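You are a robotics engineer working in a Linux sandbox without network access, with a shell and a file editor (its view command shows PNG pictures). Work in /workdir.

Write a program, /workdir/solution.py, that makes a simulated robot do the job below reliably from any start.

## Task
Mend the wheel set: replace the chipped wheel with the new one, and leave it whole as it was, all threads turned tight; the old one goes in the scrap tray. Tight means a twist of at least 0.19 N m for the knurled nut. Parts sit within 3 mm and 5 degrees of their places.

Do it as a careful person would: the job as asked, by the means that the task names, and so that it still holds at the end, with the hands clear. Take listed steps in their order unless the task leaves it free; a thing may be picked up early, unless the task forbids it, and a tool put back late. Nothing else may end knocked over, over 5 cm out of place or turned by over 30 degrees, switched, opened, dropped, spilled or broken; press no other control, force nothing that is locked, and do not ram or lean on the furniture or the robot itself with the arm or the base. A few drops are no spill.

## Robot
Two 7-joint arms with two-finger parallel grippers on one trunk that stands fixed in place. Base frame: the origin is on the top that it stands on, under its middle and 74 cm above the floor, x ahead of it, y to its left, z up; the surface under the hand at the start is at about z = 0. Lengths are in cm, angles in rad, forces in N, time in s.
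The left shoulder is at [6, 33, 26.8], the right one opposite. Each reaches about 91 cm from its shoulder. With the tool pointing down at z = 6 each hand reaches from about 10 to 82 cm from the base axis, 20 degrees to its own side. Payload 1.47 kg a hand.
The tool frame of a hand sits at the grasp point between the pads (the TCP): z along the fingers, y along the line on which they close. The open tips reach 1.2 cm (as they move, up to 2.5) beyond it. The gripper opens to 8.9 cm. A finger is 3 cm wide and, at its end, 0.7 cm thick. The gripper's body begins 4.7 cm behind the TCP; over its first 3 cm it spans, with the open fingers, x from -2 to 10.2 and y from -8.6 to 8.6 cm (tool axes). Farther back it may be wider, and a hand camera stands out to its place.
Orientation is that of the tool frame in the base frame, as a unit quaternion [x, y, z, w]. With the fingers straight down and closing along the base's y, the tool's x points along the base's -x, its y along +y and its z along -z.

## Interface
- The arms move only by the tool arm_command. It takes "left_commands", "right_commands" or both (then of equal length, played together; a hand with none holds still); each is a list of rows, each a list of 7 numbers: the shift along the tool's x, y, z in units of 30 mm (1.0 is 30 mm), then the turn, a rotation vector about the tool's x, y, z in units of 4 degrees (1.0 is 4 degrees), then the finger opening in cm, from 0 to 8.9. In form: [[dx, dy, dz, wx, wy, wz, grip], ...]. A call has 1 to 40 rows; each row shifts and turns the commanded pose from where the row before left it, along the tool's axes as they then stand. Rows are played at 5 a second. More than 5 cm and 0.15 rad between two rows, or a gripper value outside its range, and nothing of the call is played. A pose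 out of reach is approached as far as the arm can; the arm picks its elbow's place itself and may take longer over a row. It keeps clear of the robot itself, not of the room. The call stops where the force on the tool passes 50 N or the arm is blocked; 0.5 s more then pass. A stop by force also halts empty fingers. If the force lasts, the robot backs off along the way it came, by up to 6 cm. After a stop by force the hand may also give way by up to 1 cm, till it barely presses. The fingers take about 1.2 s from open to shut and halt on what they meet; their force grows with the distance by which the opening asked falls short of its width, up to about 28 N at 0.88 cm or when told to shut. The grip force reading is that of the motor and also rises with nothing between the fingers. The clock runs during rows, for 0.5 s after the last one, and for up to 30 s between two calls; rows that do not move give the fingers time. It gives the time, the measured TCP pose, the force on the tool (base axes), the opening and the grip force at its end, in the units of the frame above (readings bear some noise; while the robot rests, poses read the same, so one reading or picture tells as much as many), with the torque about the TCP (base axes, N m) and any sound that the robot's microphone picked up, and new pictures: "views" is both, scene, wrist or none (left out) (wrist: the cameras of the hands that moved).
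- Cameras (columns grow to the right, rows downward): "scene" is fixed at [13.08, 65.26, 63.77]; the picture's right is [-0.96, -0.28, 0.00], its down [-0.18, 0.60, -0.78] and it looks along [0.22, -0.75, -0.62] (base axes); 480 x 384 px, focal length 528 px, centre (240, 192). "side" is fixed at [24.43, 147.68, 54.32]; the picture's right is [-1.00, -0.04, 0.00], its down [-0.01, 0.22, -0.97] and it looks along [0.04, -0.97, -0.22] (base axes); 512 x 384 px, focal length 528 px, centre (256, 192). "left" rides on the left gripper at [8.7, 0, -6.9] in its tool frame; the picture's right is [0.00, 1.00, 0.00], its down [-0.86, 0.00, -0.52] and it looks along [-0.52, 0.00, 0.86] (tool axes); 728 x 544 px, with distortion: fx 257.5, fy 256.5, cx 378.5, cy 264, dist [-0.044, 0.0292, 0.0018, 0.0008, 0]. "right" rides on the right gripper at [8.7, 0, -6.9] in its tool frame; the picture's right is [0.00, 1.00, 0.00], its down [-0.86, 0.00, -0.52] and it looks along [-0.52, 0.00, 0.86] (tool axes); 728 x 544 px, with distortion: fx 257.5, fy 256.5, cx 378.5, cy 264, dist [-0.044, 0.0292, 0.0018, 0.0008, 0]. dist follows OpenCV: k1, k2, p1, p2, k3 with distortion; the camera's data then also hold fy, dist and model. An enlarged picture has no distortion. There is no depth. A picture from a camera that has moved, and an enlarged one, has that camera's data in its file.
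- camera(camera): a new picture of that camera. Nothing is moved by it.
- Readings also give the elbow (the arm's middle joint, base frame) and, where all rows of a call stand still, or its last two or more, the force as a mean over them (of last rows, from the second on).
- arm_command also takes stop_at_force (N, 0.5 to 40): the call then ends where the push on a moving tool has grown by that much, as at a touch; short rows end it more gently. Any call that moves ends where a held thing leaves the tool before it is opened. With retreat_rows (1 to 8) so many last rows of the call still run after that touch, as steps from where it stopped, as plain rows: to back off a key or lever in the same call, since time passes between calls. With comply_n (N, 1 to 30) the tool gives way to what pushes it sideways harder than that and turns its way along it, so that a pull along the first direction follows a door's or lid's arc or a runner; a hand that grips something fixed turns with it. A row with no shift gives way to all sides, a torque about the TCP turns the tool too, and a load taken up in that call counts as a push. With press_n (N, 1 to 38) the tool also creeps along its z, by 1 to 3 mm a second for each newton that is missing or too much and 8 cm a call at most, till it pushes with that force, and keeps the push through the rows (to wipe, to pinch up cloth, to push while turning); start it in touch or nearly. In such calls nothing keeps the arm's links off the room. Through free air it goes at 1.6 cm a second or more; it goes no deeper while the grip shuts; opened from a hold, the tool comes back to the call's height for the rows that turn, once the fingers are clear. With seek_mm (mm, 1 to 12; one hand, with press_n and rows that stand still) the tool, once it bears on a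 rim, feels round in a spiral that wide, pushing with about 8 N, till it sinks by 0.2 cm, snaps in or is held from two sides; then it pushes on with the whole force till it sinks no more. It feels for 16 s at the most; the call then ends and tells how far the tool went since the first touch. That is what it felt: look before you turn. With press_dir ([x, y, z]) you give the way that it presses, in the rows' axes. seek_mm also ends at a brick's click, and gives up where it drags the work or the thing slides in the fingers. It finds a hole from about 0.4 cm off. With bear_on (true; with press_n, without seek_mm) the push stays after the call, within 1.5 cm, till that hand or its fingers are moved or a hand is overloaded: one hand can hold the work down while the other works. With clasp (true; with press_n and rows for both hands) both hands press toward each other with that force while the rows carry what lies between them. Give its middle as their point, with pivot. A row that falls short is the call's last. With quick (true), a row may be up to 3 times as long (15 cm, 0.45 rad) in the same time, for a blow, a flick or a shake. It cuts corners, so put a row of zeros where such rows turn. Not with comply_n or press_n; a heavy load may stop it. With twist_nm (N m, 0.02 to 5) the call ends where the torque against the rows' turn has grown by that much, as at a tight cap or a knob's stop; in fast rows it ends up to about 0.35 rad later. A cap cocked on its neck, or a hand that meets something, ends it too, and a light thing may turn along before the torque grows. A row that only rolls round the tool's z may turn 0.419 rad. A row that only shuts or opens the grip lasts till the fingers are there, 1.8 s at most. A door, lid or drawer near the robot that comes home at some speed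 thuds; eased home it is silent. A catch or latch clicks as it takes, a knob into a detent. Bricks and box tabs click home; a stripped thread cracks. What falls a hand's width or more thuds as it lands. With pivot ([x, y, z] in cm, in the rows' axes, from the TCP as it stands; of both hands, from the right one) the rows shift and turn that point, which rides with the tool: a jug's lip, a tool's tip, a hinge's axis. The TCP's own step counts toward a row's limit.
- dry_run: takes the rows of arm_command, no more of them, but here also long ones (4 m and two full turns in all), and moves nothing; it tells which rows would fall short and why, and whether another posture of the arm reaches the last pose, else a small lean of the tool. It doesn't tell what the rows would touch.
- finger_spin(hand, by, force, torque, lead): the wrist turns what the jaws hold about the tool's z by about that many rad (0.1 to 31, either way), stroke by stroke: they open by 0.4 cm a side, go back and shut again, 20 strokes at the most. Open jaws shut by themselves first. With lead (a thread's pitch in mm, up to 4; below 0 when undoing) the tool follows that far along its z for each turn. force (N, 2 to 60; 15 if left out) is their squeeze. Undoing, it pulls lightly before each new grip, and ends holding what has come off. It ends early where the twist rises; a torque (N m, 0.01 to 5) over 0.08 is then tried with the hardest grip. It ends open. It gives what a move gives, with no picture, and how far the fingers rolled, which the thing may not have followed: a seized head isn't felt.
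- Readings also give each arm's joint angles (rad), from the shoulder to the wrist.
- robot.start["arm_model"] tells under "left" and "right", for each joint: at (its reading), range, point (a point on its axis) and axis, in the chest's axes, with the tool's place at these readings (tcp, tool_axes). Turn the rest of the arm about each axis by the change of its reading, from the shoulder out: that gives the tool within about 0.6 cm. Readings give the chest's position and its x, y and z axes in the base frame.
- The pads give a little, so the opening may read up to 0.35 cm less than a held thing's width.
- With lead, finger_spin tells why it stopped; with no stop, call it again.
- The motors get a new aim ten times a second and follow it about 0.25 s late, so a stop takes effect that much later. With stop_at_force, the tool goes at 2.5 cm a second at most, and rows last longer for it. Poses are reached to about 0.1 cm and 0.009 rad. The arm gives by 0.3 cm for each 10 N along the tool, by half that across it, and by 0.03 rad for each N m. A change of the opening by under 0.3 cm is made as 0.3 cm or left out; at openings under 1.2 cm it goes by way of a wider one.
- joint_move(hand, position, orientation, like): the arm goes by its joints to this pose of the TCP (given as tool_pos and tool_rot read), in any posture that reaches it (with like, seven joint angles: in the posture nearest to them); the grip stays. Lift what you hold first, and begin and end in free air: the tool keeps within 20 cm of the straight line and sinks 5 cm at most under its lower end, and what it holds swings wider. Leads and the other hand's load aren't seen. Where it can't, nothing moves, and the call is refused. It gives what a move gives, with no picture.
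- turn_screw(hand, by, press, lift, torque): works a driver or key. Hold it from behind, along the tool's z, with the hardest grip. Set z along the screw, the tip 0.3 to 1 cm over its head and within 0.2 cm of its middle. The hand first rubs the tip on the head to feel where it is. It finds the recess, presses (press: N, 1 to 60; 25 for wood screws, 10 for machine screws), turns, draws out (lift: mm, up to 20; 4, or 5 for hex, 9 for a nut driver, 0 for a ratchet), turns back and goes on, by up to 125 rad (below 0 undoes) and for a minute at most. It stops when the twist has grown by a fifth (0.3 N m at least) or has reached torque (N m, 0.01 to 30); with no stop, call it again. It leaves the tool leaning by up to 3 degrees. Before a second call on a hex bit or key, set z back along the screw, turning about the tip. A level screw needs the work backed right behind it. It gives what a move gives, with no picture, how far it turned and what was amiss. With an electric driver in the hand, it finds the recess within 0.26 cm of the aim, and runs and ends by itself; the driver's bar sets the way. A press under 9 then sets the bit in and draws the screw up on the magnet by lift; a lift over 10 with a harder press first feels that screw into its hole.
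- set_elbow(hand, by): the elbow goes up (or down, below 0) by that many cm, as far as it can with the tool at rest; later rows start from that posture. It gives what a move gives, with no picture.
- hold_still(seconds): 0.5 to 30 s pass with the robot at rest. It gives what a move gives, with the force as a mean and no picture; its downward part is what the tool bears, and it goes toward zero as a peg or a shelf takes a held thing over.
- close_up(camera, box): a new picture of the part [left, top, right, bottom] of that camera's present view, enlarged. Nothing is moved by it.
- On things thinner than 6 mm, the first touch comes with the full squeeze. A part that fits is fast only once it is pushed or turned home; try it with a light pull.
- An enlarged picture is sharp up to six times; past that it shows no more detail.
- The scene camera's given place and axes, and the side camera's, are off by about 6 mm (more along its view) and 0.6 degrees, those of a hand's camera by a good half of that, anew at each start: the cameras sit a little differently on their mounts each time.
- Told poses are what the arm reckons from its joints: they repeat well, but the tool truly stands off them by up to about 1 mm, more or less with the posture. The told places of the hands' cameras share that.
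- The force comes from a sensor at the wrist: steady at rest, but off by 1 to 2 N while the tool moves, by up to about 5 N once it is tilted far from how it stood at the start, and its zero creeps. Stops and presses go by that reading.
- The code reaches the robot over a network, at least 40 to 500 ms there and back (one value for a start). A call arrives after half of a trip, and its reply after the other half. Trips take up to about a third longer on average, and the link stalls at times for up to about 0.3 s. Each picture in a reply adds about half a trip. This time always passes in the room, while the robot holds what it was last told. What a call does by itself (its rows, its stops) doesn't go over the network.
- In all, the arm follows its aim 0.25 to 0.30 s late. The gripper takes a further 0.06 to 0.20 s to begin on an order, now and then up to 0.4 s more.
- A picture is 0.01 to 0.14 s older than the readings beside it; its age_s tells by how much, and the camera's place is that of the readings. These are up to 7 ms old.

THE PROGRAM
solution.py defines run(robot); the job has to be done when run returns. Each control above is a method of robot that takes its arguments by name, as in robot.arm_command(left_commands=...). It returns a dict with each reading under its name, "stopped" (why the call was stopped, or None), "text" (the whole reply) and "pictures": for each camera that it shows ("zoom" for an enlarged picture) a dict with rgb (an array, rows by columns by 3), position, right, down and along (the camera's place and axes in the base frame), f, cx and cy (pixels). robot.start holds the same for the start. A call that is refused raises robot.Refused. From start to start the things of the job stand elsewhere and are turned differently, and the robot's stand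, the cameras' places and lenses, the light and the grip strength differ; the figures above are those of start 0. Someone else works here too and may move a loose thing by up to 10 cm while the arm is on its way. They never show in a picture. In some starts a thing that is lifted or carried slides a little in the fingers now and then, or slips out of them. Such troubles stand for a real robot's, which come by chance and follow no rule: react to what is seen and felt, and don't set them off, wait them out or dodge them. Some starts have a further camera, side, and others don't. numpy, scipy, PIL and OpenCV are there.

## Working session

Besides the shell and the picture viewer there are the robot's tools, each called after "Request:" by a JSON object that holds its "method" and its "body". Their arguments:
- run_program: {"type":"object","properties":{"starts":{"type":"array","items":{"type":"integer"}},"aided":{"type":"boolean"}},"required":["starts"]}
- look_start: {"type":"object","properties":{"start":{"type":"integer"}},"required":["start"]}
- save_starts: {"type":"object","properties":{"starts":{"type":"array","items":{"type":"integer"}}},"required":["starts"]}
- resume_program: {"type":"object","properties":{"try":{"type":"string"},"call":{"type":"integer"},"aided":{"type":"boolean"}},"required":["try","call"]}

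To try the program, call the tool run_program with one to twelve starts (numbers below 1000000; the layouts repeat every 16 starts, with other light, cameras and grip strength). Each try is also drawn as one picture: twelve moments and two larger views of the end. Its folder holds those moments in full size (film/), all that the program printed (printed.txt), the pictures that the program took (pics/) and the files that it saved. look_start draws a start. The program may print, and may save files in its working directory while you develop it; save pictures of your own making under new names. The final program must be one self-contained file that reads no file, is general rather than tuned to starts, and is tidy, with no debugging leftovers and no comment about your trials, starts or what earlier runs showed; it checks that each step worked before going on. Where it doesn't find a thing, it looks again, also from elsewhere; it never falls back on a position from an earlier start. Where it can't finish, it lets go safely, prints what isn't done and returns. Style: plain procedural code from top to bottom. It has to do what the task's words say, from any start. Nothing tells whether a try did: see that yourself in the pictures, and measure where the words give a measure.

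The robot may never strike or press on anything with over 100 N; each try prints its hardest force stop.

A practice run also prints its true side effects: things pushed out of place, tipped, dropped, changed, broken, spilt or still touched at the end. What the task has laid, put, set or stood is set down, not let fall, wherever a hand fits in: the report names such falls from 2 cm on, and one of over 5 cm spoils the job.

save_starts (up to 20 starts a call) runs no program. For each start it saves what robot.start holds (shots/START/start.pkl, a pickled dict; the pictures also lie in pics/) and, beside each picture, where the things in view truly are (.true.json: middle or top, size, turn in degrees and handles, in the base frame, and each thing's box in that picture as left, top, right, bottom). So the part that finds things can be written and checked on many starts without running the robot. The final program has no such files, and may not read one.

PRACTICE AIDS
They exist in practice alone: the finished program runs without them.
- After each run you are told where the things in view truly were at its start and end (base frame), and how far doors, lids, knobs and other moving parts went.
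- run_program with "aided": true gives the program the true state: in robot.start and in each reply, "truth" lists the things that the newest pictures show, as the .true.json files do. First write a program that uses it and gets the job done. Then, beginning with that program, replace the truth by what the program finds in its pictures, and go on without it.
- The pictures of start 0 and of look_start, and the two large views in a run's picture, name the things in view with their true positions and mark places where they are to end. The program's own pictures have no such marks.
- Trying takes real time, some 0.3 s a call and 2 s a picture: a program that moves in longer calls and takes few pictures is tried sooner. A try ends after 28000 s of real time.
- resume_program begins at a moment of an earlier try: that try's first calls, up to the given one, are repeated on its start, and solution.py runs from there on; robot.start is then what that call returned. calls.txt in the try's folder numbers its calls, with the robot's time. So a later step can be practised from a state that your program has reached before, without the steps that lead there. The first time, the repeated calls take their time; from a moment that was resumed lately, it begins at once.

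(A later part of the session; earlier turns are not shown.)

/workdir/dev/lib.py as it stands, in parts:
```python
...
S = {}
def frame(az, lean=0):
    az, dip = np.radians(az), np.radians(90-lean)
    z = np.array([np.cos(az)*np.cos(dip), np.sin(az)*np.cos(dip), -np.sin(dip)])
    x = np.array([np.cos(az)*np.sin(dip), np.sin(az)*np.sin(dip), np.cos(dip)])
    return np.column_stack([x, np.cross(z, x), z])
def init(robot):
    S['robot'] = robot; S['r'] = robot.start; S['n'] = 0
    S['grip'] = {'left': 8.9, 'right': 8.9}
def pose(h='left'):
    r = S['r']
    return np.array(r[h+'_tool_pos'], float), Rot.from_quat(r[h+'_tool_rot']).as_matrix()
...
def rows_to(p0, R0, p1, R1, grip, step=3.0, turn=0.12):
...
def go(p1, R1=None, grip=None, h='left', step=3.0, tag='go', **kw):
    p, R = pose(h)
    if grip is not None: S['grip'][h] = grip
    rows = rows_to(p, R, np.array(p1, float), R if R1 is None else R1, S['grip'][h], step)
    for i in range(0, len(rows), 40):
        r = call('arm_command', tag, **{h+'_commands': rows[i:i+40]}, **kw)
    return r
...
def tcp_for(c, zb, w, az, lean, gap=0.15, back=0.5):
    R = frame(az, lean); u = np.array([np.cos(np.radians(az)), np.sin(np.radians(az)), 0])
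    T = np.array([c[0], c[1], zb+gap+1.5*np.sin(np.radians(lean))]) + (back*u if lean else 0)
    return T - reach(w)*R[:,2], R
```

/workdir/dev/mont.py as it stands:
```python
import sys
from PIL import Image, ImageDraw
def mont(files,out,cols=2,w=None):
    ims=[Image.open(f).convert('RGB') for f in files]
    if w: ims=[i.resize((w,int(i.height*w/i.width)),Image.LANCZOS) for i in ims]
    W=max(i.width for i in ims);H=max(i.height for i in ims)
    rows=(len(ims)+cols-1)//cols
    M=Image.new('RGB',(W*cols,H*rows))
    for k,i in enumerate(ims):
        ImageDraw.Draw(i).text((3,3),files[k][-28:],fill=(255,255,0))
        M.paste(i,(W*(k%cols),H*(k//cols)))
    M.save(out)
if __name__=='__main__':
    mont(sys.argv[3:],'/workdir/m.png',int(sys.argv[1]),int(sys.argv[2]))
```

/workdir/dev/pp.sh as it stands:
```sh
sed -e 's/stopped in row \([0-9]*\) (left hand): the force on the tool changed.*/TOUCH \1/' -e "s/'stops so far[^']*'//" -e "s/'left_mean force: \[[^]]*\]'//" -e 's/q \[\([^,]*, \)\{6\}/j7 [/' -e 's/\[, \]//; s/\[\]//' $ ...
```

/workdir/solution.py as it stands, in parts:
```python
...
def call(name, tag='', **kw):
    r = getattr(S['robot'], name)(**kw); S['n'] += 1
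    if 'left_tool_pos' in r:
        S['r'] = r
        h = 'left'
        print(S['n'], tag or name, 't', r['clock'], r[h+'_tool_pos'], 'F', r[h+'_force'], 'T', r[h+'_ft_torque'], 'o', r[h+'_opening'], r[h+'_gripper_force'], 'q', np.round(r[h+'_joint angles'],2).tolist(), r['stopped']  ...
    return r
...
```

View /workdir/m.png

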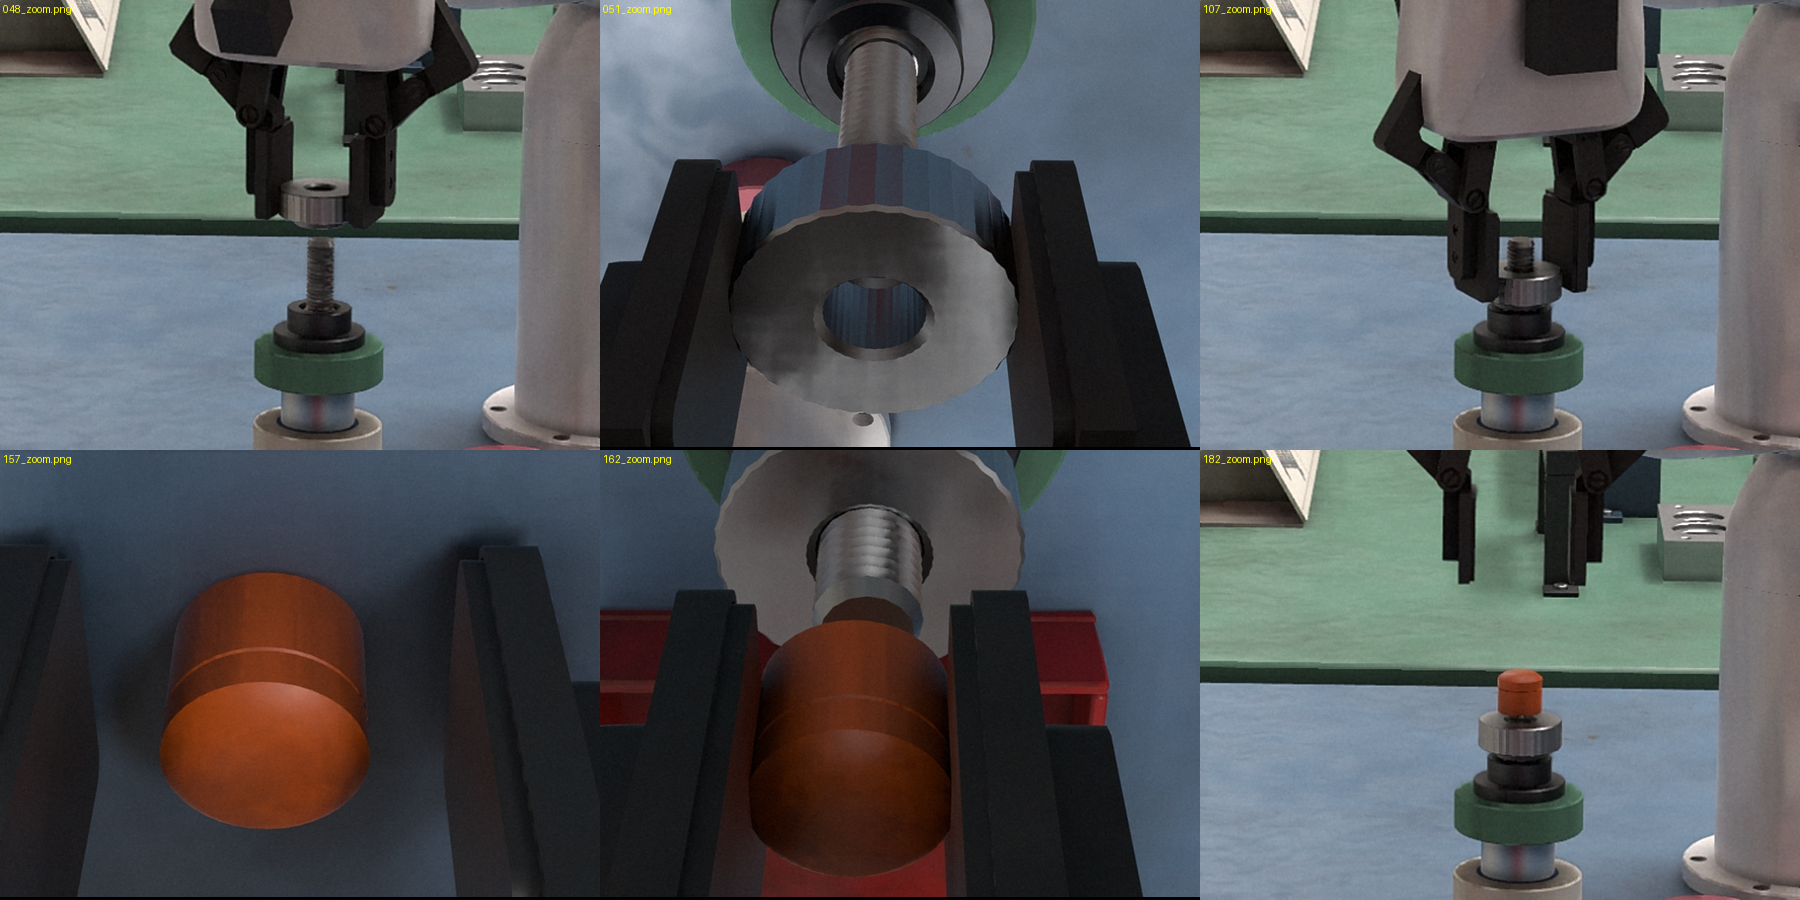

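Request:
{"method": "resume_program", "body": {"try": "008_start0", "call": 115}}

```text
start 0: the program ran to its end; ended at 316 s after 42 calls; force stops 1, the hardest at 50 N; side effects: none; picture: runs/009_start0/film.png
truly, at the start (base frame, cm): new wheel middle [11.8, -22.5, 0.8], turned 158.0 degrees; white wheel middle [21.0, -10.0, 6.4], turned -90.0 degrees; long spacer middle [21.0, -10.0, 8.2], turned -90.0 degrees; green wheel middle [21.0, -10.0, 10.0], turned -90.0 degrees; clamping flange middle [21.0, -10.0, 11.6], turned -90.0 degrees; knurled nut middle [21.0, -10.0, 13.3], turned -90.0 degrees; thread cap middle [21.0, -10.0, 15.2], turned -90.0 degrees; chipped wheel middle [21.0, -10.0, 3.6], turned -90.0 degrees; scrap tray top [22.0, 10.0, 0.4], turned -90.0 degrees; leaflet middle [55.9, -8.0, 13.3], turned -106.0 degrees; scrap tray middle [22.0, 10.0, 1.4], turned -90.0 degrees; dressing stick carton middle [53.0, -57.0, 3.0], turned -83.0 degrees
truly, at the end (base frame, cm): new wheel middle [11.8, -22.5, 0.8], turned 158.0 degrees; white wheel middle [21.0, -10.0, 6.4], turned -90.0 degrees; long spacer middle [21.0, -10.0, 8.2], turned -90.0 degrees; green wheel middle [21.0, -10.0, 10.0], turned -90.0 degrees; clamping flange middle [21.0, -10.0, 11.6], turned -90.0 degrees; knurled nut middle [21.0, -10.0, 13.3], turned 39.0 degrees; thread cap middle [31.0, -20.1, 0.9], turned -90.0 degrees; chipped wheel middle [21.0, -10.0, 3.6], turned -90.0 degrees; scrap tray top [22.0, 10.0, 0.4], turned -90.0 degrees; scrap tray middle [22.0, 10.0, 1.4], turned -90.0 degrees; leaflet middle [55.9, -8.0, 13.3], turned -106.0 degrees
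0.07, 0.02] o 1.11 28.2 q [0.58, 0.04, 0.66, 2.19, -0.02, 0.94, -0.6]  ['stops so far: 1, the hardest at 50 N']
30 shift t 306.7 [20.99, -9.98, 16.86] F [3.7, -7.9, -10.7] T [-0.18, -0.08, 0.03] o 1.11 28.1 q [0.58, 0.04, 0.66, 2.19, -0.02, 0.93, -0.6]  ['stops so far: 1, the hardest at 50 N']
31 shift t 307.5 [20.99, -9.98, 16.86] F [4.1, -9.2, -12.6] T [-0.15, -0.1, 0.04] o 1.11 28.3 q [0.58, 0.04, 0.66, 2.19, -0.02, 0.93, -0.6]  ['stops so far: 1, the hardest at 50 N']
32 shift t 308.3 [20.99, -9.98, 16.86] F [4.7, -10.5, -15.1] T [-0.18, -0.11, 0.03] o 1.11 27.7 q [0.58, 0.04, 0.66, 2.19, -0.02, 0.93, -0.6]  ['stops so far: 1, the hardest at 50 N']
33 shift t 309.1 [20.99, -9.98, 16.86] F [5.2, -11.7, -16.9] T [-0.18, -0.13, 0.01] o 1.11 27.6 q [0.58, 0.03, 0.66, 2.19, -0.02, 0.93, -0.6]  ['stops so far: 1, the hardest at 50 N']
34 shift t 309.9 [20.99, -9.98, 16.86] F [5.6, -12.7, -19.0] T [-0.23, -0.17, 0.03] o 1.11 28.2 q [0.58, 0.03, 0.66, 2.19, -0.02, 0.93, -0.6]  ['stops so far: 1, the hardest at 50 N']
35 shift t 310.7 [20.99, -9.98, 16.86] F [6.0, -13.7, -21.2] T [-0.28, -0.18, 0.02] o 1.11 28.0 q [0.58, 0.03, 0.66, 2.19, -0.02, 0.93, -0.6]  ['stops so far: 1, the hardest at 50 N']
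36 shift t 311.5 [20.99, -9.98, 16.86] F [6.4, -15.3, -23.6] T [-0.25, -0.2, 0.03] o 1.11 27.9 q [0.58, 0.03, 0.66, 2.19, -0.02, 0.93, -0.6]  ['stops so far: 1, the hardest at 50 N']
37 shift t 312.3 [20.99, -9.98, 16.86] F [6.8, -16.2, -25.9] T [-0.32, -0.24, 0.02] o 1.11 27.9 q [0.58, 0.03, 0.66, 2.19, -0.02, 0.93, -0.6]  ['stops so far: 1, the hardest at 50 N']
38 shift t 313.1 [20.99, -9.97, 16.86] F [7.4, -17.1, -28.1] T [-0.37, -0.24, 0.02] o 1.11 27.5 q [0.58, 0.03, 0.66, 2.19, -0.02, 0.93, -0.6]  ['stops so far: 1, the hardest at 50 N']
39 shift t 313.9 [20.99, -9.97, 16.86] F [7.9, -18.3, -30.3] T [-0.41, -0.25, 0.02] o 1.11 28.2 q [0.58, 0.03, 0.66, 2.19, -0.02, 0.93, -0.6]  ['stops so far: 1, the hardest at 50 N']
40 shift t 314.7 [20.99, -9.97, 16.86] F [8.8, -19.5, -32.1] T [-0.42, -0.19, 0.02] o 1.11 28.1 q [0.58, 0.03, 0.66, 2.19, -0.02, 0.93, -0.6]  ['stops so far: 1, the hardest at 50 N']
41 shift t 315.5 [20.99, -9.97, 16.86] F [9.2, -20.8, -34.7] T [-0.46, -0.22, 0.01] o 1.11 28.0 q [0.58, 0.03, 0.66, 2.19, -0.02, 0.93, -0.6]  ['stops so far: 1, the hardest at 50 N']
42 shift t 316.3 [20.99, -9.97, 16.86] F [9.5, -21.7, -36.9] T [-0.52, -0.25, 0.01] o 1.11 28.2 q [0.58, 0.03, 0.66, 2.19, -0.02, 0.93, -0.6]  ['stops so far: 1, the hardest at 50 N']
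```

```bash
cd /workdir && tail -3 runs/008_start0/calls.txt
```

```text
147 313.4 s arm_command
148 314.6 s arm_command
149 314.7 s close_up
```

Request:
{"method": "resume_program", "body": {"try": "008_start0", "call": 149}}

```text
start 0: the program ran to its end; ended at 348 s after 36 calls; force stops 0; side effects: gw cap is still touched; picture: runs/010_start0/film.png
truly, at the start (base frame, cm): new wheel middle [11.8, -22.5, 0.8], turned 158.0 degrees; white wheel middle [21.0, -10.0, 6.4], turned -90.0 degrees; long spacer middle [21.0, -10.0, 8.2], turned -90.0 degrees; green wheel middle [21.0, -10.0, 10.0], turned -90.0 degrees; clamping flange middle [21.0, -10.0, 11.6], turned -90.0 degrees; knurled nut middle [21.0, -10.0, 13.3], turned -90.0 degrees; thread cap middle [21.0, -10.0, 15.2], turned -90.0 degrees; chipped wheel middle [21.0, -10.0, 3.6], turned -90.0 degrees; scrap tray top [22.0, 10.0, 0.4], turned -90.0 degrees; leaflet middle [55.9, -8.0, 13.3], turned -106.0 degrees; scrap tray middle [22.0, 10.0, 1.4], turned -90.0 degrees; dressing stick carton middle [53.0, -57.0, 3.0], turned -83.0 degrees
truly, at the end (base frame, cm): new wheel middle [11.8, -22.5, 0.8], turned 158.0 degrees; white wheel middle [21.0, -10.0, 6.4], turned -90.0 degrees; long spacer middle [21.0, -10.0, 8.2], turned -90.0 degrees; green wheel middle [21.0, -10.0, 10.0], turned -90.0 degrees; clamping flange middle [21.0, -10.0, 11.6], turned -90.0 degrees; knurled nut middle [21.0, -10.0, 13.3], turned 39.0 degrees; thread cap middle [21.1, -10.0, 16.2], turned -90.0 degrees; chipped wheel middle [21.0, -10.0, 3.6], turned -90.0 degrees; scrap tray top [22.0, 10.0, 0.4], turned -90.0 degrees; scrap tray middle [22.0, 10.0, 1.4], turned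 -90.0 degrees; leaflet middle [55.9, -8.0, 13.3], turned -106.0 degrees
n the tool changed by as much as was asked; the commanded pose now lies on the row's line, as far along as the tool got ["stopped in row 13 (left hand): the force on the tool changed by as much as was asked; the commanded pose now lies on the row's line, as far along as the tool got"]
22 shift t 335.1 [21.03, -9.99, 22.44] F [0.0, 0.0, -0.4] T [0.0, 0.0, 0.0] o 0.0 22.1 q [0.56, -0.06, 0.67, 2.1, 0.04, 1.08, -0.37]  
23 grip t 336.5 [21.04, -10.0, 22.44] F [-0.2, -0.1, -0.5] T [0.02, -0.03, 0.0] o 4.0 0.1 q [0.56, -0.06, 0.67, 2.1, 0.04, 1.08, -0.37]  ['left_mean force: [-0.14, 0.01, -0.46]']
24 go t 337.5 [20.93, -10.08, 16.92] F [0.0, -0.2, -0.2] T [0.01, -0.01, 0.0] o 4.0 0.1 q [0.56, 0.03, 0.68, 2.19, -0.02, 0.93, -0.32]  
25 go t 338.3 [21.06, -9.99, 16.86] F [0.0, 0.1, -0.4] T [-0.02, -0.01, 0.0] o 4.0 0.0 q [0.56, 0.03, 0.68, 2.19, -0.02, 0.92, -0.32]  
26 grip t 339.7 [20.98, -9.99, 16.85] F [-2.5, 0.2, -0.4] T [0.01, 0.04, -0.02] o 1.89 27.9 q [0.56, 0.03, 0.68, 2.19, -0.02, 0.92, -0.32]  ['left_mean force: [-1.33, 0.3, -0.16]']
27 shift t 340.5 [20.98, -9.99, 16.85] F [-2.6, -1.3, -0.4] T [-0.06, 0.0, -0.02] o 1.89 28.1 q [0.56, 0.03, 0.68, 2.2, -0.02, 0.92, -0.32]  
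28 shift t 341.3 [20.98, -9.99, 16.85] F [-2.0, -2.7, -2.6] T [-0.06, 0.01, -0.02] o 1.89 28.4 q [0.56, 0.03, 0.68, 2.2, -0.02, 0.92, -0.32]  
29 shift t 342.1 [20.98, -9.99, 16.85] F [-1.6, -3.6, -4.6] T [-0.11, 0.0, -0.02] o 1.89 27.3 q [0.56, 0.03, 0.68, 2.2, -0.02, 0.92, -0.32]  
30 shift t 342.9 [20.98, -9.99, 16.85] F [-1.1, -4.8, -6.8] T [-0.12, -0.02, -0.02] o 1.89 27.8 q [0.56, 0.03, 0.68, 2.2, -0.02, 0.92, -0.32]  
31 shift t 343.8 [20.98, -9.99, 16.85] F [-0.9, -6.0, -9.1] T [-0.15, -0.05, -0.02] o 1.89 28.4 q [0.56, 0.03, 0.68, 2.2, -0.02, 0.92, -0.32]  
32 shift t 344.6 [20.98, -9.99, 16.85] F [-0.4, -7.0, -11.5] T [-0.18, -0.06, -0.02] o 1.89 28.1 q [0.56, 0.03, 0.68, 2.2, -0.02, 0.92, -0.32]  
33 shift t 345.4 [20.98, -9.99, 16.85] F [0.2, -8.0, -13.5] T [-0.24, -0.06, -0.02] o 1.89 28.3 q [0.56, 0.03, 0.68, 2.2, -0.02, 0.92, -0.32]  
34 shift t 346.2 [20.98, -9.99, 16.85] F [0.8, -9.3, -15.5] T [-0.23, -0.04, -0.02] o 1.89 28.0 q [0.56, 0.03, 0.68, 2.2, -0.02, 0.92, -0.32]  
35 shift t 347.0 [20.98, -9.99, 16.85] F [1.2, -10.6, -18.0] T [-0.25, -0.06, -0.02] o 1.89 27.8 q [0.56, 0.03, 0.68, 2.2, -0.02, 0.92, -0.32]  
36 shift t 347.9 [21.11, -9.9, 17.87] F [0.3, 0.4, -0.1] T [-0.06, 0.04, 0.0] o 1.89 28.2 q [0.56, 0.01, 0.68, 2.18, -0.01, 0.95, -0.33]  ['heard: pop']
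```

```bash
cd /workdir && sh dev/pp.sh runs/010_start0/printed.txt | cut -c1-160 | head -20; sh dev/pp.sh runs/008_start0/printed.txt | grep -n heard | cut -c1-200
```

```text
2 grip t 316.2 [21.07, -9.84, 22.71] F [0.0, 0.2, -0.2] T [-0.03, 0.0, 0.0] o 0.0 21.7 j7 [-0.37]  
3 go t 317.2 [20.99, -10.0, 19.02] F [0.1, 0.1, 0.2] T [-0.03, 0.01, 0.0] o 0.0 21.8 j7 [-0.34]  
4 go t 318.0 [20.99, -9.98, 19.01] F [0.1, 0.1, 0.0] T [-0.02, 0.02, 0.01] o 0.0 22.2 j7 [-0.34]  
5 shift t 319.5 [21.02, -10.1, 18.57] F [-0.3, 0.2, 0.3] T [0.0, -0.02, 0.0] o 0.0 21.7 j7 [-0.34] TOUCH 4
6 shift t 320.3 [21.02, -10.05, 18.55] F [0.3, 0.1, 2.1] T [-0.05, 0.07, 0.0] o 0.0 22.0 j7 [-0.34]  
7 shift t 321.1 [21.04, -10.09, 18.54] F [-0.2, 1.2, 6.1] T [0.05, 0.08, 0.01] o 0.0 22.2 j7 [-0.34]  
8 shift t 321.9 [21.04, -10.1, 18.54] F [-0.6, 1.1, 7.6] T [-0.01, 0.04, 0.01] o 0.0 22.3 j7 [-0.34]  
9 shift t 322.7 [21.05, -10.11, 18.55] F [-1.1, 2.6, 11.5] T [0.06, 0.06, 0.0] o 0.0 22.3 j7 [-0.34]  
10 shift t 323.5 [21.04, -10.13, 18.54] F [-1.7, 3.7, 14.0] T [0.11, 0.05, 0.0] o 0.0 21.8 j7 [-0.33]  
11 shift t 324.3 [21.04, -10.14, 18.53] F [-2.4, 6.2, 18.2] T [0.18, 0.07, 0.0] o 0.0 22.2 j7 [-0.33]  
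12 shift t 325.1 [21.04, -10.14, 18.53] F [-2.7, 7.4, 20.3] T [0.19, 0.1, 0.0] o 0.0 21.6 j7 [-0.33]  
13 shift t 325.9 [21.05, -10.15, 18.51] F [-3.0, 8.3, 22.1] T [0.23, 0.1, 0.0] o 0.0 22.6 j7 [-0.33]  
14 shift t 326.7 [21.04, -10.13, 18.39] F [-3.6, 10.3, 25.1] T [0.31, 0.13, 0.0] o 0.0 21.8 j7 [-0.33]  ['heard: snap']
15 shift t 327.5 [21.05, -10.13, 18.39] F [-4.0, 10.4, 26.5] T [0.35, 0.11, 0.0] o 0.0 21.9 j7 [-0.33]  
16 shift t 328.3 [21.05, -10.13, 18.39] F [-4.7, 12.4, 30.5] T [0.4, 0.13, 0.0] o 0.0 21.7 j7 [-0.33]  
17 shift t 329.1 [21.05, -10.14, 18.38] F [-4.9, 13.4, 32.9] T [0.44, 0.15, -0.01] o 0.0 21.9 j7 [-0.33]  
18 shift t 329.9 [21.06, -10.14, 18.38] F [-5.7, 15.5, 37.1] T [0.51, 0.17, 0.0] o 0.0 22.1 j7 [-0.33]  
20 shift t 331.0 [21.01, -10.04, 20.57] F [0.0, 0.1, -0.5] T [-0.01, 0.0, 0.0] o 0.0 21.8 j7 [-0.35]  
21 shift t 334.1 [21.04, -10.04, 18.42] F [0.1, 0.3, 0.1] T [-0.03, 0.0, 0.01] o 0.0 22.0 j7 [-0.34] TOUCH 13
22 shift t 335.1 [21.03, -9.99, 22.44] F [0.0, 0.0, -0.4] T [0.0, 0.0, 0.0] o 0.0 22.1 j7 [-0.37]  
```

```bash
cd /workdir && cat dev/lib.py > solution.py; cat >> solution.py <<'EOF'

def probe(h, p1, R1):
    p, R = pose(h)
    up = np.array([p1[0], p1[1], 22.])
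    rows = rows_to(p, R, up, R1, 7.5, 8, 0.4) + rows_to(up, R1, np.array(p1, float), R1, 7.5, 8)
    t = S['robot'].dry_run(**{h+'_commands': rows})['text']
    if 'short' not in t: return '#', t
    if 'another posture' in t: return 'p', t
    return ('o' if 'other arm' in t else 'b' if 'body' in t else '.'), t

def run(robot):
    init(robot)
    go([22,-75,40], frame(-150), h='right')
    print(S['r']['right_joint angles'], S['r']['right_elbow'])
    go([24,-8,28], frame(-90))
    seen = set()
    for az in (-90, 0, -180):
        print('left top-down az', az)
        for x in range(32, 0, -5):
            line = ''
            for y in range(5, -45, -5):
                c, t = probe('left', [x,y,2.5], frame(az)); line += c
                if c not in seen: seen.add(c); print(t)
            print('%3d'%x, line)
    go([30,30,35], frame(-90))
    go([28,-25,28], frame(180), h='right')
    print(S['r']['right_joint angles'], S['r']['right_elbow'])
    for daz, lean in ((0,0),(90,0),(180,25)):
        print('right daz', daz, lean)
        for x in range(22, 0, -5):
            line = ''
            for y in range(-9, -33, -4):
                az = np.degrees(np.arctan2(y+33, x-6))+daz
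                c, t = probe('right', [x,y,2.5], frame(az, lean)); line += c
                if c not in seen: seen.add(c); print(t)
            print('%3d'%x, line)
EOF
```

```text
(no output)
```

Request:
{"method": "run_program", "body": {"starts": [10]}}

```text
start 10: the program ran to its end; ended at 83 s after 304 calls; force stops 0; side effects: none; picture: runs/011_start10/film.png
truly, at the start (base frame, cm): new wheel middle [2.1, -21.3, 0.8], turned -54.0 degrees; short spacer middle [21.0, -10.0, 5.0], turned -90.0 degrees; white wheel middle [21.0, -10.0, 6.4], turned -90.0 degrees; long spacer middle [21.0, -10.0, 8.2], turned -90.0 degrees; green wheel middle [21.0, -10.0, 10.0], turned -90.0 degrees; clamping flange middle [21.0, -10.0, 11.6], turned -90.0 degrees; knurled nut middle [21.0, -10.0, 13.3], turned -90.0 degrees; thread cap middle [21.0, -10.0, 15.2], turned -90.0 degrees; chipped wheel middle [21.0, -10.0, 3.6], turned -90.0 degrees; scrap tray top [22.0, 10.0, 0.4], turned -90.0 degrees; leaflet middle [54.1, -3.1, 13.3], turned -110.0 degrees; dressing stick carton middle [53.0, -57.0, 3.0], turned -83.0 degrees; scrap tray middle [22.0, 10.0, 1.4], turned -90.0 degrees
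truly, at the end (base frame, cm): new wheel middle [2.1, -21.3, 0.8], turned -54.0 degrees; short spacer middle [21.0, -10.0, 5.0], turned -90.0 degrees; white wheel middle [21.0, -10.0, 6.4], turned -90.0 degrees; long spacer middle [21.0, -10.0, 8.2], turned -90.0 degrees; green wheel middle [21.0, -10.0, 10.0], turned -90.0 degrees; clamping flange middle [21.0, -10.0, 11.6], turned -90.0 degrees; knurled nut middle [21.0, -10.0, 13.3], turned -90.0 degrees; thread cap middle [21.0, -10.0, 15.2], turned -90.0 degrees; chipped wheel middle [21.0, -10.0, 3.6], turned -90.0 degrees; scrap tray top [22.0, 10.0, 0.4], turned -90.0 degrees; leaflet middle [54.1, -3.1, 13.3], turned -110.0 degrees; blotter carton middle [53.0, 37.0, 3.5], turned -95.0 degrees; scrap tray middle [22.0, 10.0, 1.4], turned -90.0 degrees
1 go t 3.5 [39.13, -0.43, 39.28] F [-0.1, -0.1, 0.0] T [0.02, -0.02, 0.0] o 8.87 0.1 q [0.7, 0.0, 0.09, 1.57, 0.0, 1.57, -2.35]  
[-1.208, -0.072, -0.002, 1.627, 0.002, 1.587, 1.407] [7.09, -35.99, 56.38]
2 go t 7.0 [24.0, -8.0, 27.98] F [0.1, 0.0, -0.1] T [0.0, 0.02, 0.0] o 8.87 0.0 q [0.79, -0.11, 0.35, 2.0, 0.04, 1.24, -0.44]  
left top-down az -90
every row is in reach
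left hand would fall short: row 4, 5, 6, 7 (row 4: the arm is stretched; short by 3.7 cm and 0.0 rad; no clear posture reaches the last pose from here; it does with the tool turned by [-0.192, -0.192, 0.0] rad about the base axes)
 32 ########..
left hand would fall short: row 3, 4, 5, 6 (row 3: the arm would meet the other arm; short by 4.9 cm and 0.0 rad; another posture of the arm reaches the last pose)
left hand would fall short: row 3, 4, 5, 6, 7, 8 (row 3: the arm would meet the other arm; short by 2.6 cm and 0.0 rad; no clear posture reaches the last pose from here; it does with the tool turned by [-0.524, 0.0, 0.0] rad about the base axes)
 27 #######ppo
 22 ######pooo
 17 ####ppoooo
 12 ####pooooo
left hand would fall short: row 6 (row 6: the arm would meet the robot's body; short by 3.9 cm and 0.0 rad; no clear posture reaches the last pose from here)
  7 bbb#pooooo
  2 bbb##ooooo
left top-down az 0
 32 ########..
 27 ########po
 22 ######pooo
 17 #####poooo
 12 #####ooooo
  7 #b###ooooo
  2 bbbb#ooooo
left top-down az -180
 32 ########o.
 27 ######pppo
 22 ######pooo
 17 #####poooo
 12 #b###ooooo
  7 #b###ooooo
  2 bbbb#ooooo
3 go t 57.6 [30.04, 29.96, 34.85] F [0.0, -0.4, -0.4] T [0.05, -0.01, 0.01] o 8.87 0.0 q [0.57, -0.85, -0.26, 2.34, -0.19, 1.62, -1.19]  
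4 go t 62.0 [30.04, 29.91, 34.84] F [-0.1, -0.2, -0.2] T [0.02, -0.03, 0.01] o 8.87 0.0 q [0.57, -0.84, -0.26, 2.34, -0.19, 1.62, -1.18]  
[-0.89, -1.302, 0.665, 2.508, 0.651, 1.808, 2.637] [-8.59, -9.9, 38.6]
right daz 0 0
 22 pppppp
 17 pppppb
 12 ppppbb
  7 ppppbb
  2 bpppbb
right daz 90 0
 22 pppppb
 17 pppbbb
 12 pppbbb
  7 pppbbb
  2 bppbbb
right daz 180 25
 22 ######
 17 ####pb
 12 ###pbb
  7 ##pbbb
  2 bbpbbb
```

```bash
cd /workdir && cat dev/lib.py > solution.py; cat >> solution.py <<'EOF'

def probe(h, p1, R1):
    p, R = pose(h)
    up = np.array([p1[0], p1[1], 22.])
    rows = rows_to(p, R, up, R1, 7.4, 8, 0.4) + rows_to(up, R1, np.array(p1, float), R1, 7.4, 8)
    t = S['robot'].dry_run(**{h+'_commands': rows})['text']
    if 'short' not in t: return '#', t
    if 'another posture' in t: return 'p', t
    return ('o' if 'other arm' in t else 'b' if 'body' in t else '.'), t

def run(robot):
    init(robot)
    go([14,-88,45], frame(-150), h='right')
    print(S['r']['right_joint angles'], S['r']['right_elbow'])
    go([24,-8,28], frame(-90), 7.4)
    W = [(11.8,-22.5), (2.1,-21.3), (15.1,-18.8), (22.1,-24.6), (26.9,-35.3), (8,-17)]
    azs = range(-210, 91, 20)
    print(list(azs))
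    for w in W:
        for lean in (0, 25, 45):
            print('left', w, lean, ''.join(probe('left', *tcp_for(w, 0, 5.6, az, lean))[0] for az in azs))
    go([30,30,35], frame(-90))
    go([35,-50,30], frame(-90), 7.4, h='right')
    go([30,-20,28], frame(0), 7.4, h='right')
    print(S['r']['right_joint angles'], S['r']['right_elbow'])
    azs = range(-160, 180, 20)
    print(list(azs))
    for w in W[:4]:
        for lean in (0, 25):
            print('right', w, lean, ''.join(probe('right', *tcp_for(w, 0, 5.6, az, lean))[0] for az in azs))
EOF
```

```text
(no output)
```

Request:
{"method": "run_program", "body": {"starts": [10]}}

```text
start 10: the program ran to its end; ended at 116 s after 429 calls; force stops 0; side effects: none; picture: runs/012_start10/film.png
truly, at the start (base frame, cm): new wheel middle [2.1, -21.3, 0.8], turned -54.0 degrees; short spacer middle [21.0, -10.0, 5.0], turned -90.0 degrees; white wheel middle [21.0, -10.0, 6.4], turned -90.0 degrees; long spacer middle [21.0, -10.0, 8.2], turned -90.0 degrees; green wheel middle [21.0, -10.0, 10.0], turned -90.0 degrees; clamping flange middle [21.0, -10.0, 11.6], turned -90.0 degrees; knurled nut middle [21.0, -10.0, 13.3], turned -90.0 degrees; thread cap middle [21.0, -10.0, 15.2], turned -90.0 degrees; chipped wheel middle [21.0, -10.0, 3.6], turned -90.0 degrees; scrap tray top [22.0, 10.0, 0.4], turned -90.0 degrees; leaflet middle [54.1, -3.1, 13.3], turned -110.0 degrees; dressing stick carton middle [53.0, -57.0, 3.0], turned -83.0 degrees; scrap tray middle [22.0, 10.0, 1.4], turned -90.0 degrees
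truly, at the end (base frame, cm): new wheel middle [2.1, -21.3, 0.8], turned -54.0 degrees; short spacer middle [21.0, -10.0, 5.0], turned -90.0 degrees; white wheel middle [21.0, -10.0, 6.4], turned -90.0 degrees; long spacer middle [21.0, -10.0, 8.2], turned -90.0 degrees; green wheel middle [21.0, -10.0, 10.0], turned -90.0 degrees; clamping flange middle [21.0, -10.0, 11.6], turned -90.0 degrees; knurled nut middle [21.0, -10.0, 13.3], turned -90.0 degrees; thread cap middle [21.0, -10.0, 15.2], turned -90.0 degrees; chipped wheel middle [21.0, -10.0, 3.6], turned -90.0 degrees; scrap tray top [22.0, 10.0, 0.4], turned -90.0 degrees; leaflet middle [54.1, -3.1, 13.3], turned -110.0 degrees; blotter carton middle [53.0, 37.0, 3.5], turned -95.0 degrees; scrap tray middle [22.0, 10.0, 1.4], turned -90.0 degrees
1 go t 4.7 [39.13, -0.44, 39.27] F [-0.1, -0.1, 0.0] T [0.02, -0.01, 0.0] o 8.87 0.1 q [0.7, 0.0, 0.09, 1.57, 0.0, 1.57, -2.35]  
[-1.384, 0.525, -0.098, 0.654, 0.054, 1.963, 1.171] [9.09, -51.99, 49.48]
2 go t 8.2 [24.0, -7.98, 28.04] F [0.0, -0.2, 0.1] T [0.03, 0.0, -0.01] o 7.39 0.0 q [0.79, -0.11, 0.35, 2.0, 0.04, 1.24, -0.44]  
[-210, -190, -170, -150, -130, -110, -90, -70, -50, -30, -10, 10, 30, 50, 70, 90]
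left (11.8, -22.5) 0 oooooooooooopopo
left (11.8, -22.5) 25 ooppoooppooooooo
left (11.8, -22.5) 45 oop######ooooooo
left (2.1, -21.3) 0 oooooooooooooopo
left (2.1, -21.3) 25 oooo#pooo#booooo
left (2.1, -21.3) 45 ooo##pbbbppooooo
left (15.1, -18.8) 0 ppp#oopp#ppp####
left (15.1, -18.8) 25 pp########ppoooo
left (15.1, -18.8) 45 p##########ooooo
left (22.1, -24.6) 0 ppppppppppppppp#
left (22.1, -24.6) 25 ##pppp##ppoooooo
left (22.1, -24.6) 45 .#######ppoooooo
left (26.9, -35.3) 0 pppppppppppppppp
left (26.9, -35.3) 25 ...###ppoooooooo
left (26.9, -35.3) 45 ...###pppooooooo
left (8, -17) 0 #####oop########
left (8, -17) 25 #############ooo
left (8, -17) 45 o######bbb#poooo
3 go t 77.2 [30.09, 29.99, 34.92] F [-0.2, -0.1, -0.2] T [0.0, -0.04, 0.01] o 7.39 0.0 q [0.57, -0.84, -0.26, 2.34, -0.19, 1.62, -1.19]  
4 go t 81.2 [30.08, 29.95, 34.9] F [-0.3, -0.2, -0.1] T [0.02, -0.04, 0.01] o 7.39 0.0 q [0.57, -0.84, -0.26, 2.34, -0.19, 1.62, -1.19]  
5 go t 84.8 [30.08, 29.94, 34.9] F [-0.1, -0.2, -0.2] T [0.02, -0.02, 0.01] o 7.39 0.0 q [0.57, -0.84, -0.26, 2.34, -0.19, 1.62, -1.19]  
[-0.225, -0.862, 0.508, 2.485, 0.382, 1.457, 0.077] [-12.21, -26.19, 49.39]
[-160, -140, -120, -100, -80, -60, -40, -20, 0, 20, 40, 60, 80, 100, 120, 140, 160]
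right (11.8, -22.5) 0 bbbbbbbbbbbbbpbbb
right (11.8, -22.5) 25 ppbbp#bbbbbbbbbbb
right (2.1, -21.3) 0 bbbbbbbbbbbpbbbp.
right (2.1, -21.3) 25 bppbbbppbbbbbbbbb
right (15.1, -18.8) 0 ppbbppppppppppppp
right (15.1, -18.8) 25 p######p....bpp##
right (22.1, -24.6) 0 pppppp###########
right (22.1, -24.6) 25 ######p...bbp####
```

```bash
cd /workdir && python3 - <<'EOF'
s=open('solution.py').read()
s=s[:s.index('def run(robot)')]+'''def run(robot):
    init(robot)
    go([14,-72,42], frame(-200), h='right')
    go([-22,-62,42], frame(-230), h='right')
    print(S['r']['right_joint angles'], S['r']['right_elbow'])
    go([24,-8,28], frame(-90), 7.4)
    W = [(11.8,-22.5), (2.1,-21.3), (22.1,-24.6), (26.9,-35.3)]
    azs = range(-210, 91, 20)
    print(list(azs))
    for w in W:
        for lean in (0, 25, 45):
            print('left', w, lean, ''.join(probe('left', *tcp_for(w, 0, 5.6, az, lean))[0] for az in azs))
    for az in (-90,):
        print('left top-down az', az)
        for x in range(32, 0, -5):
            print('%3d'%x, ''.join(probe('left', [x,y,2.5], frame(az))[0] for y in range(5, -45, -5)))
    go([20,-8,30], frame(-90,30), 8.9, views='both')
    call('camera', camera='right')
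    call('camera', camera='side')
'''
open('solution.py','w').write(s)
EOF
```

```text
(no output)
```

Request:
{"method": "run_program", "body": {"starts": [10]}}

```text
start 10: the program ran to its end; ended at 73 s after 268 calls; force stops 0; side effects: none; picture: runs/013_start10/film.png
truly, at the start (base frame, cm): new wheel middle [2.1, -21.3, 0.8], turned -54.0 degrees; short spacer middle [21.0, -10.0, 5.0], turned -90.0 degrees; white wheel middle [21.0, -10.0, 6.4], turned -90.0 degrees; long spacer middle [21.0, -10.0, 8.2], turned -90.0 degrees; green wheel middle [21.0, -10.0, 10.0], turned -90.0 degrees; clamping flange middle [21.0, -10.0, 11.6], turned -90.0 degrees; knurled nut middle [21.0, -10.0, 13.3], turned -90.0 degrees; thread cap middle [21.0, -10.0, 15.2], turned -90.0 degrees; chipped wheel middle [21.0, -10.0, 3.6], turned -90.0 degrees; scrap tray top [22.0, 10.0, 0.4], turned -90.0 degrees; leaflet middle [54.1, -3.1, 13.3], turned -110.0 degrees; dressing stick carton middle [53.0, -57.0, 3.0], turned -83.0 degrees; scrap tray middle [22.0, 10.0, 1.4], turned -90.0 degrees
truly, at the end (base frame, cm): new wheel middle [2.1, -21.3, 0.8], turned -54.0 degrees; short spacer middle [21.0, -10.0, 5.0], turned -90.0 degrees; white wheel middle [21.0, -10.0, 6.4], turned -90.0 degrees; long spacer middle [21.0, -10.0, 8.2], turned -90.0 degrees; green wheel middle [21.0, -10.0, 10.0], turned -90.0 degrees; clamping flange middle [21.0, -10.0, 11.6], turned -90.0 degrees; knurled nut middle [21.0, -10.0, 13.3], turned -90.0 degrees; thread cap middle [21.0, -10.0, 15.2], turned -90.0 degrees; chipped wheel middle [21.0, -10.0, 3.6], turned -90.0 degrees; scrap tray top [22.0, 10.0, 0.4], turned -90.0 degrees; scrap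 tray middle [22.0, 10.0, 1.4], turned -90.0 degrees; leaflet middle [54.1, -3.1, 13.3], turned -110.0 degrees
1 go t 3.7 [39.14, -0.43, 39.28] F [0.0, 0.0, 0.0] T [-0.01, 0.0, 0.0] o 8.87 0.1 q [0.7, 0.0, 0.09, 1.57, 0.0, 1.57, -2.35]  
2 go t 7.0 [39.14, -0.43, 39.28] F [0.0, 0.0, 0.0] T [0.0, 0.0, 0.0] o 8.87 0.2 q [0.7, 0.0, 0.09, 1.57, 0.0, 1.57, -2.35]  
[-1.686, -0.253, -0.536, 1.71, -0.131, 1.651, 1.794] [3.7, -29.69, 56.3]
3 go t 10.6 [23.97, -8.04, 27.9] F [-0.1, 0.0, 0.1] T [-0.01, 0.0, 0.0] o 7.39 0.1 q [0.79, -0.11, 0.35, 2.0, 0.04, 1.24, -0.44]  
[-210, -190, -170, -150, -130, -110, -90, -70, -50, -30, -10, 10, 30, 50, 70, 90]
left (11.8, -22.5) 0 oooooooooooopopp
left (11.8, -22.5) 25 ooppoooppooooooo
left (11.8, -22.5) 45 oo#######ooooooo
left (2.1, -21.3) 0 oooooooooooooopo
left (2.1, -21.3) 25 ooooppooppbooooo
left (2.1, -21.3) 45 ooo##pbbbp#ooooo
left (22.1, -24.6) 0 p#pppppppp#pppp#
left (22.1, -24.6) 25 ##ppp####ppooooo
left (22.1, -24.6) 45 .########poooooo
left (26.9, -35.3) 0 pppppppppppppppp
left (26.9, -35.3) 25 oo.###pppooooooo
left (26.9, -35.3) 45 ...####ppooooooo
left top-down az -90
 32 ########..
 27 ########po
 22 ######pooo
 17 #####ppooo
 12 #####ooooo
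  7 bbb##ooooo
  2 bbb##ooooo
4 go t 72.0 [20.05, -7.95, 30.02] F [-0.1, -0.2, -0.2] T [0.01, -0.02, 0.01] o 8.87 0.0 q [0.91, -0.5, 0.23, 2.47, 0.49, 0.74, -0.74]
```

```bash
cd /workdir/runs/013_start10/pics; ls *.png;  python3 /workdir/dev/mont.py 3 640 $(ls *left.png | tail -1) $(ls *right.png | tail -1) $(ls *side.png | tail -1) ../../../shots/{2,7,12}/pics/000_side.png
```

```text
000_left.png
000_right.png
000_scene.png
000_side.png
279_left.png
279_scene.png
280_right.png
281_side.png
```

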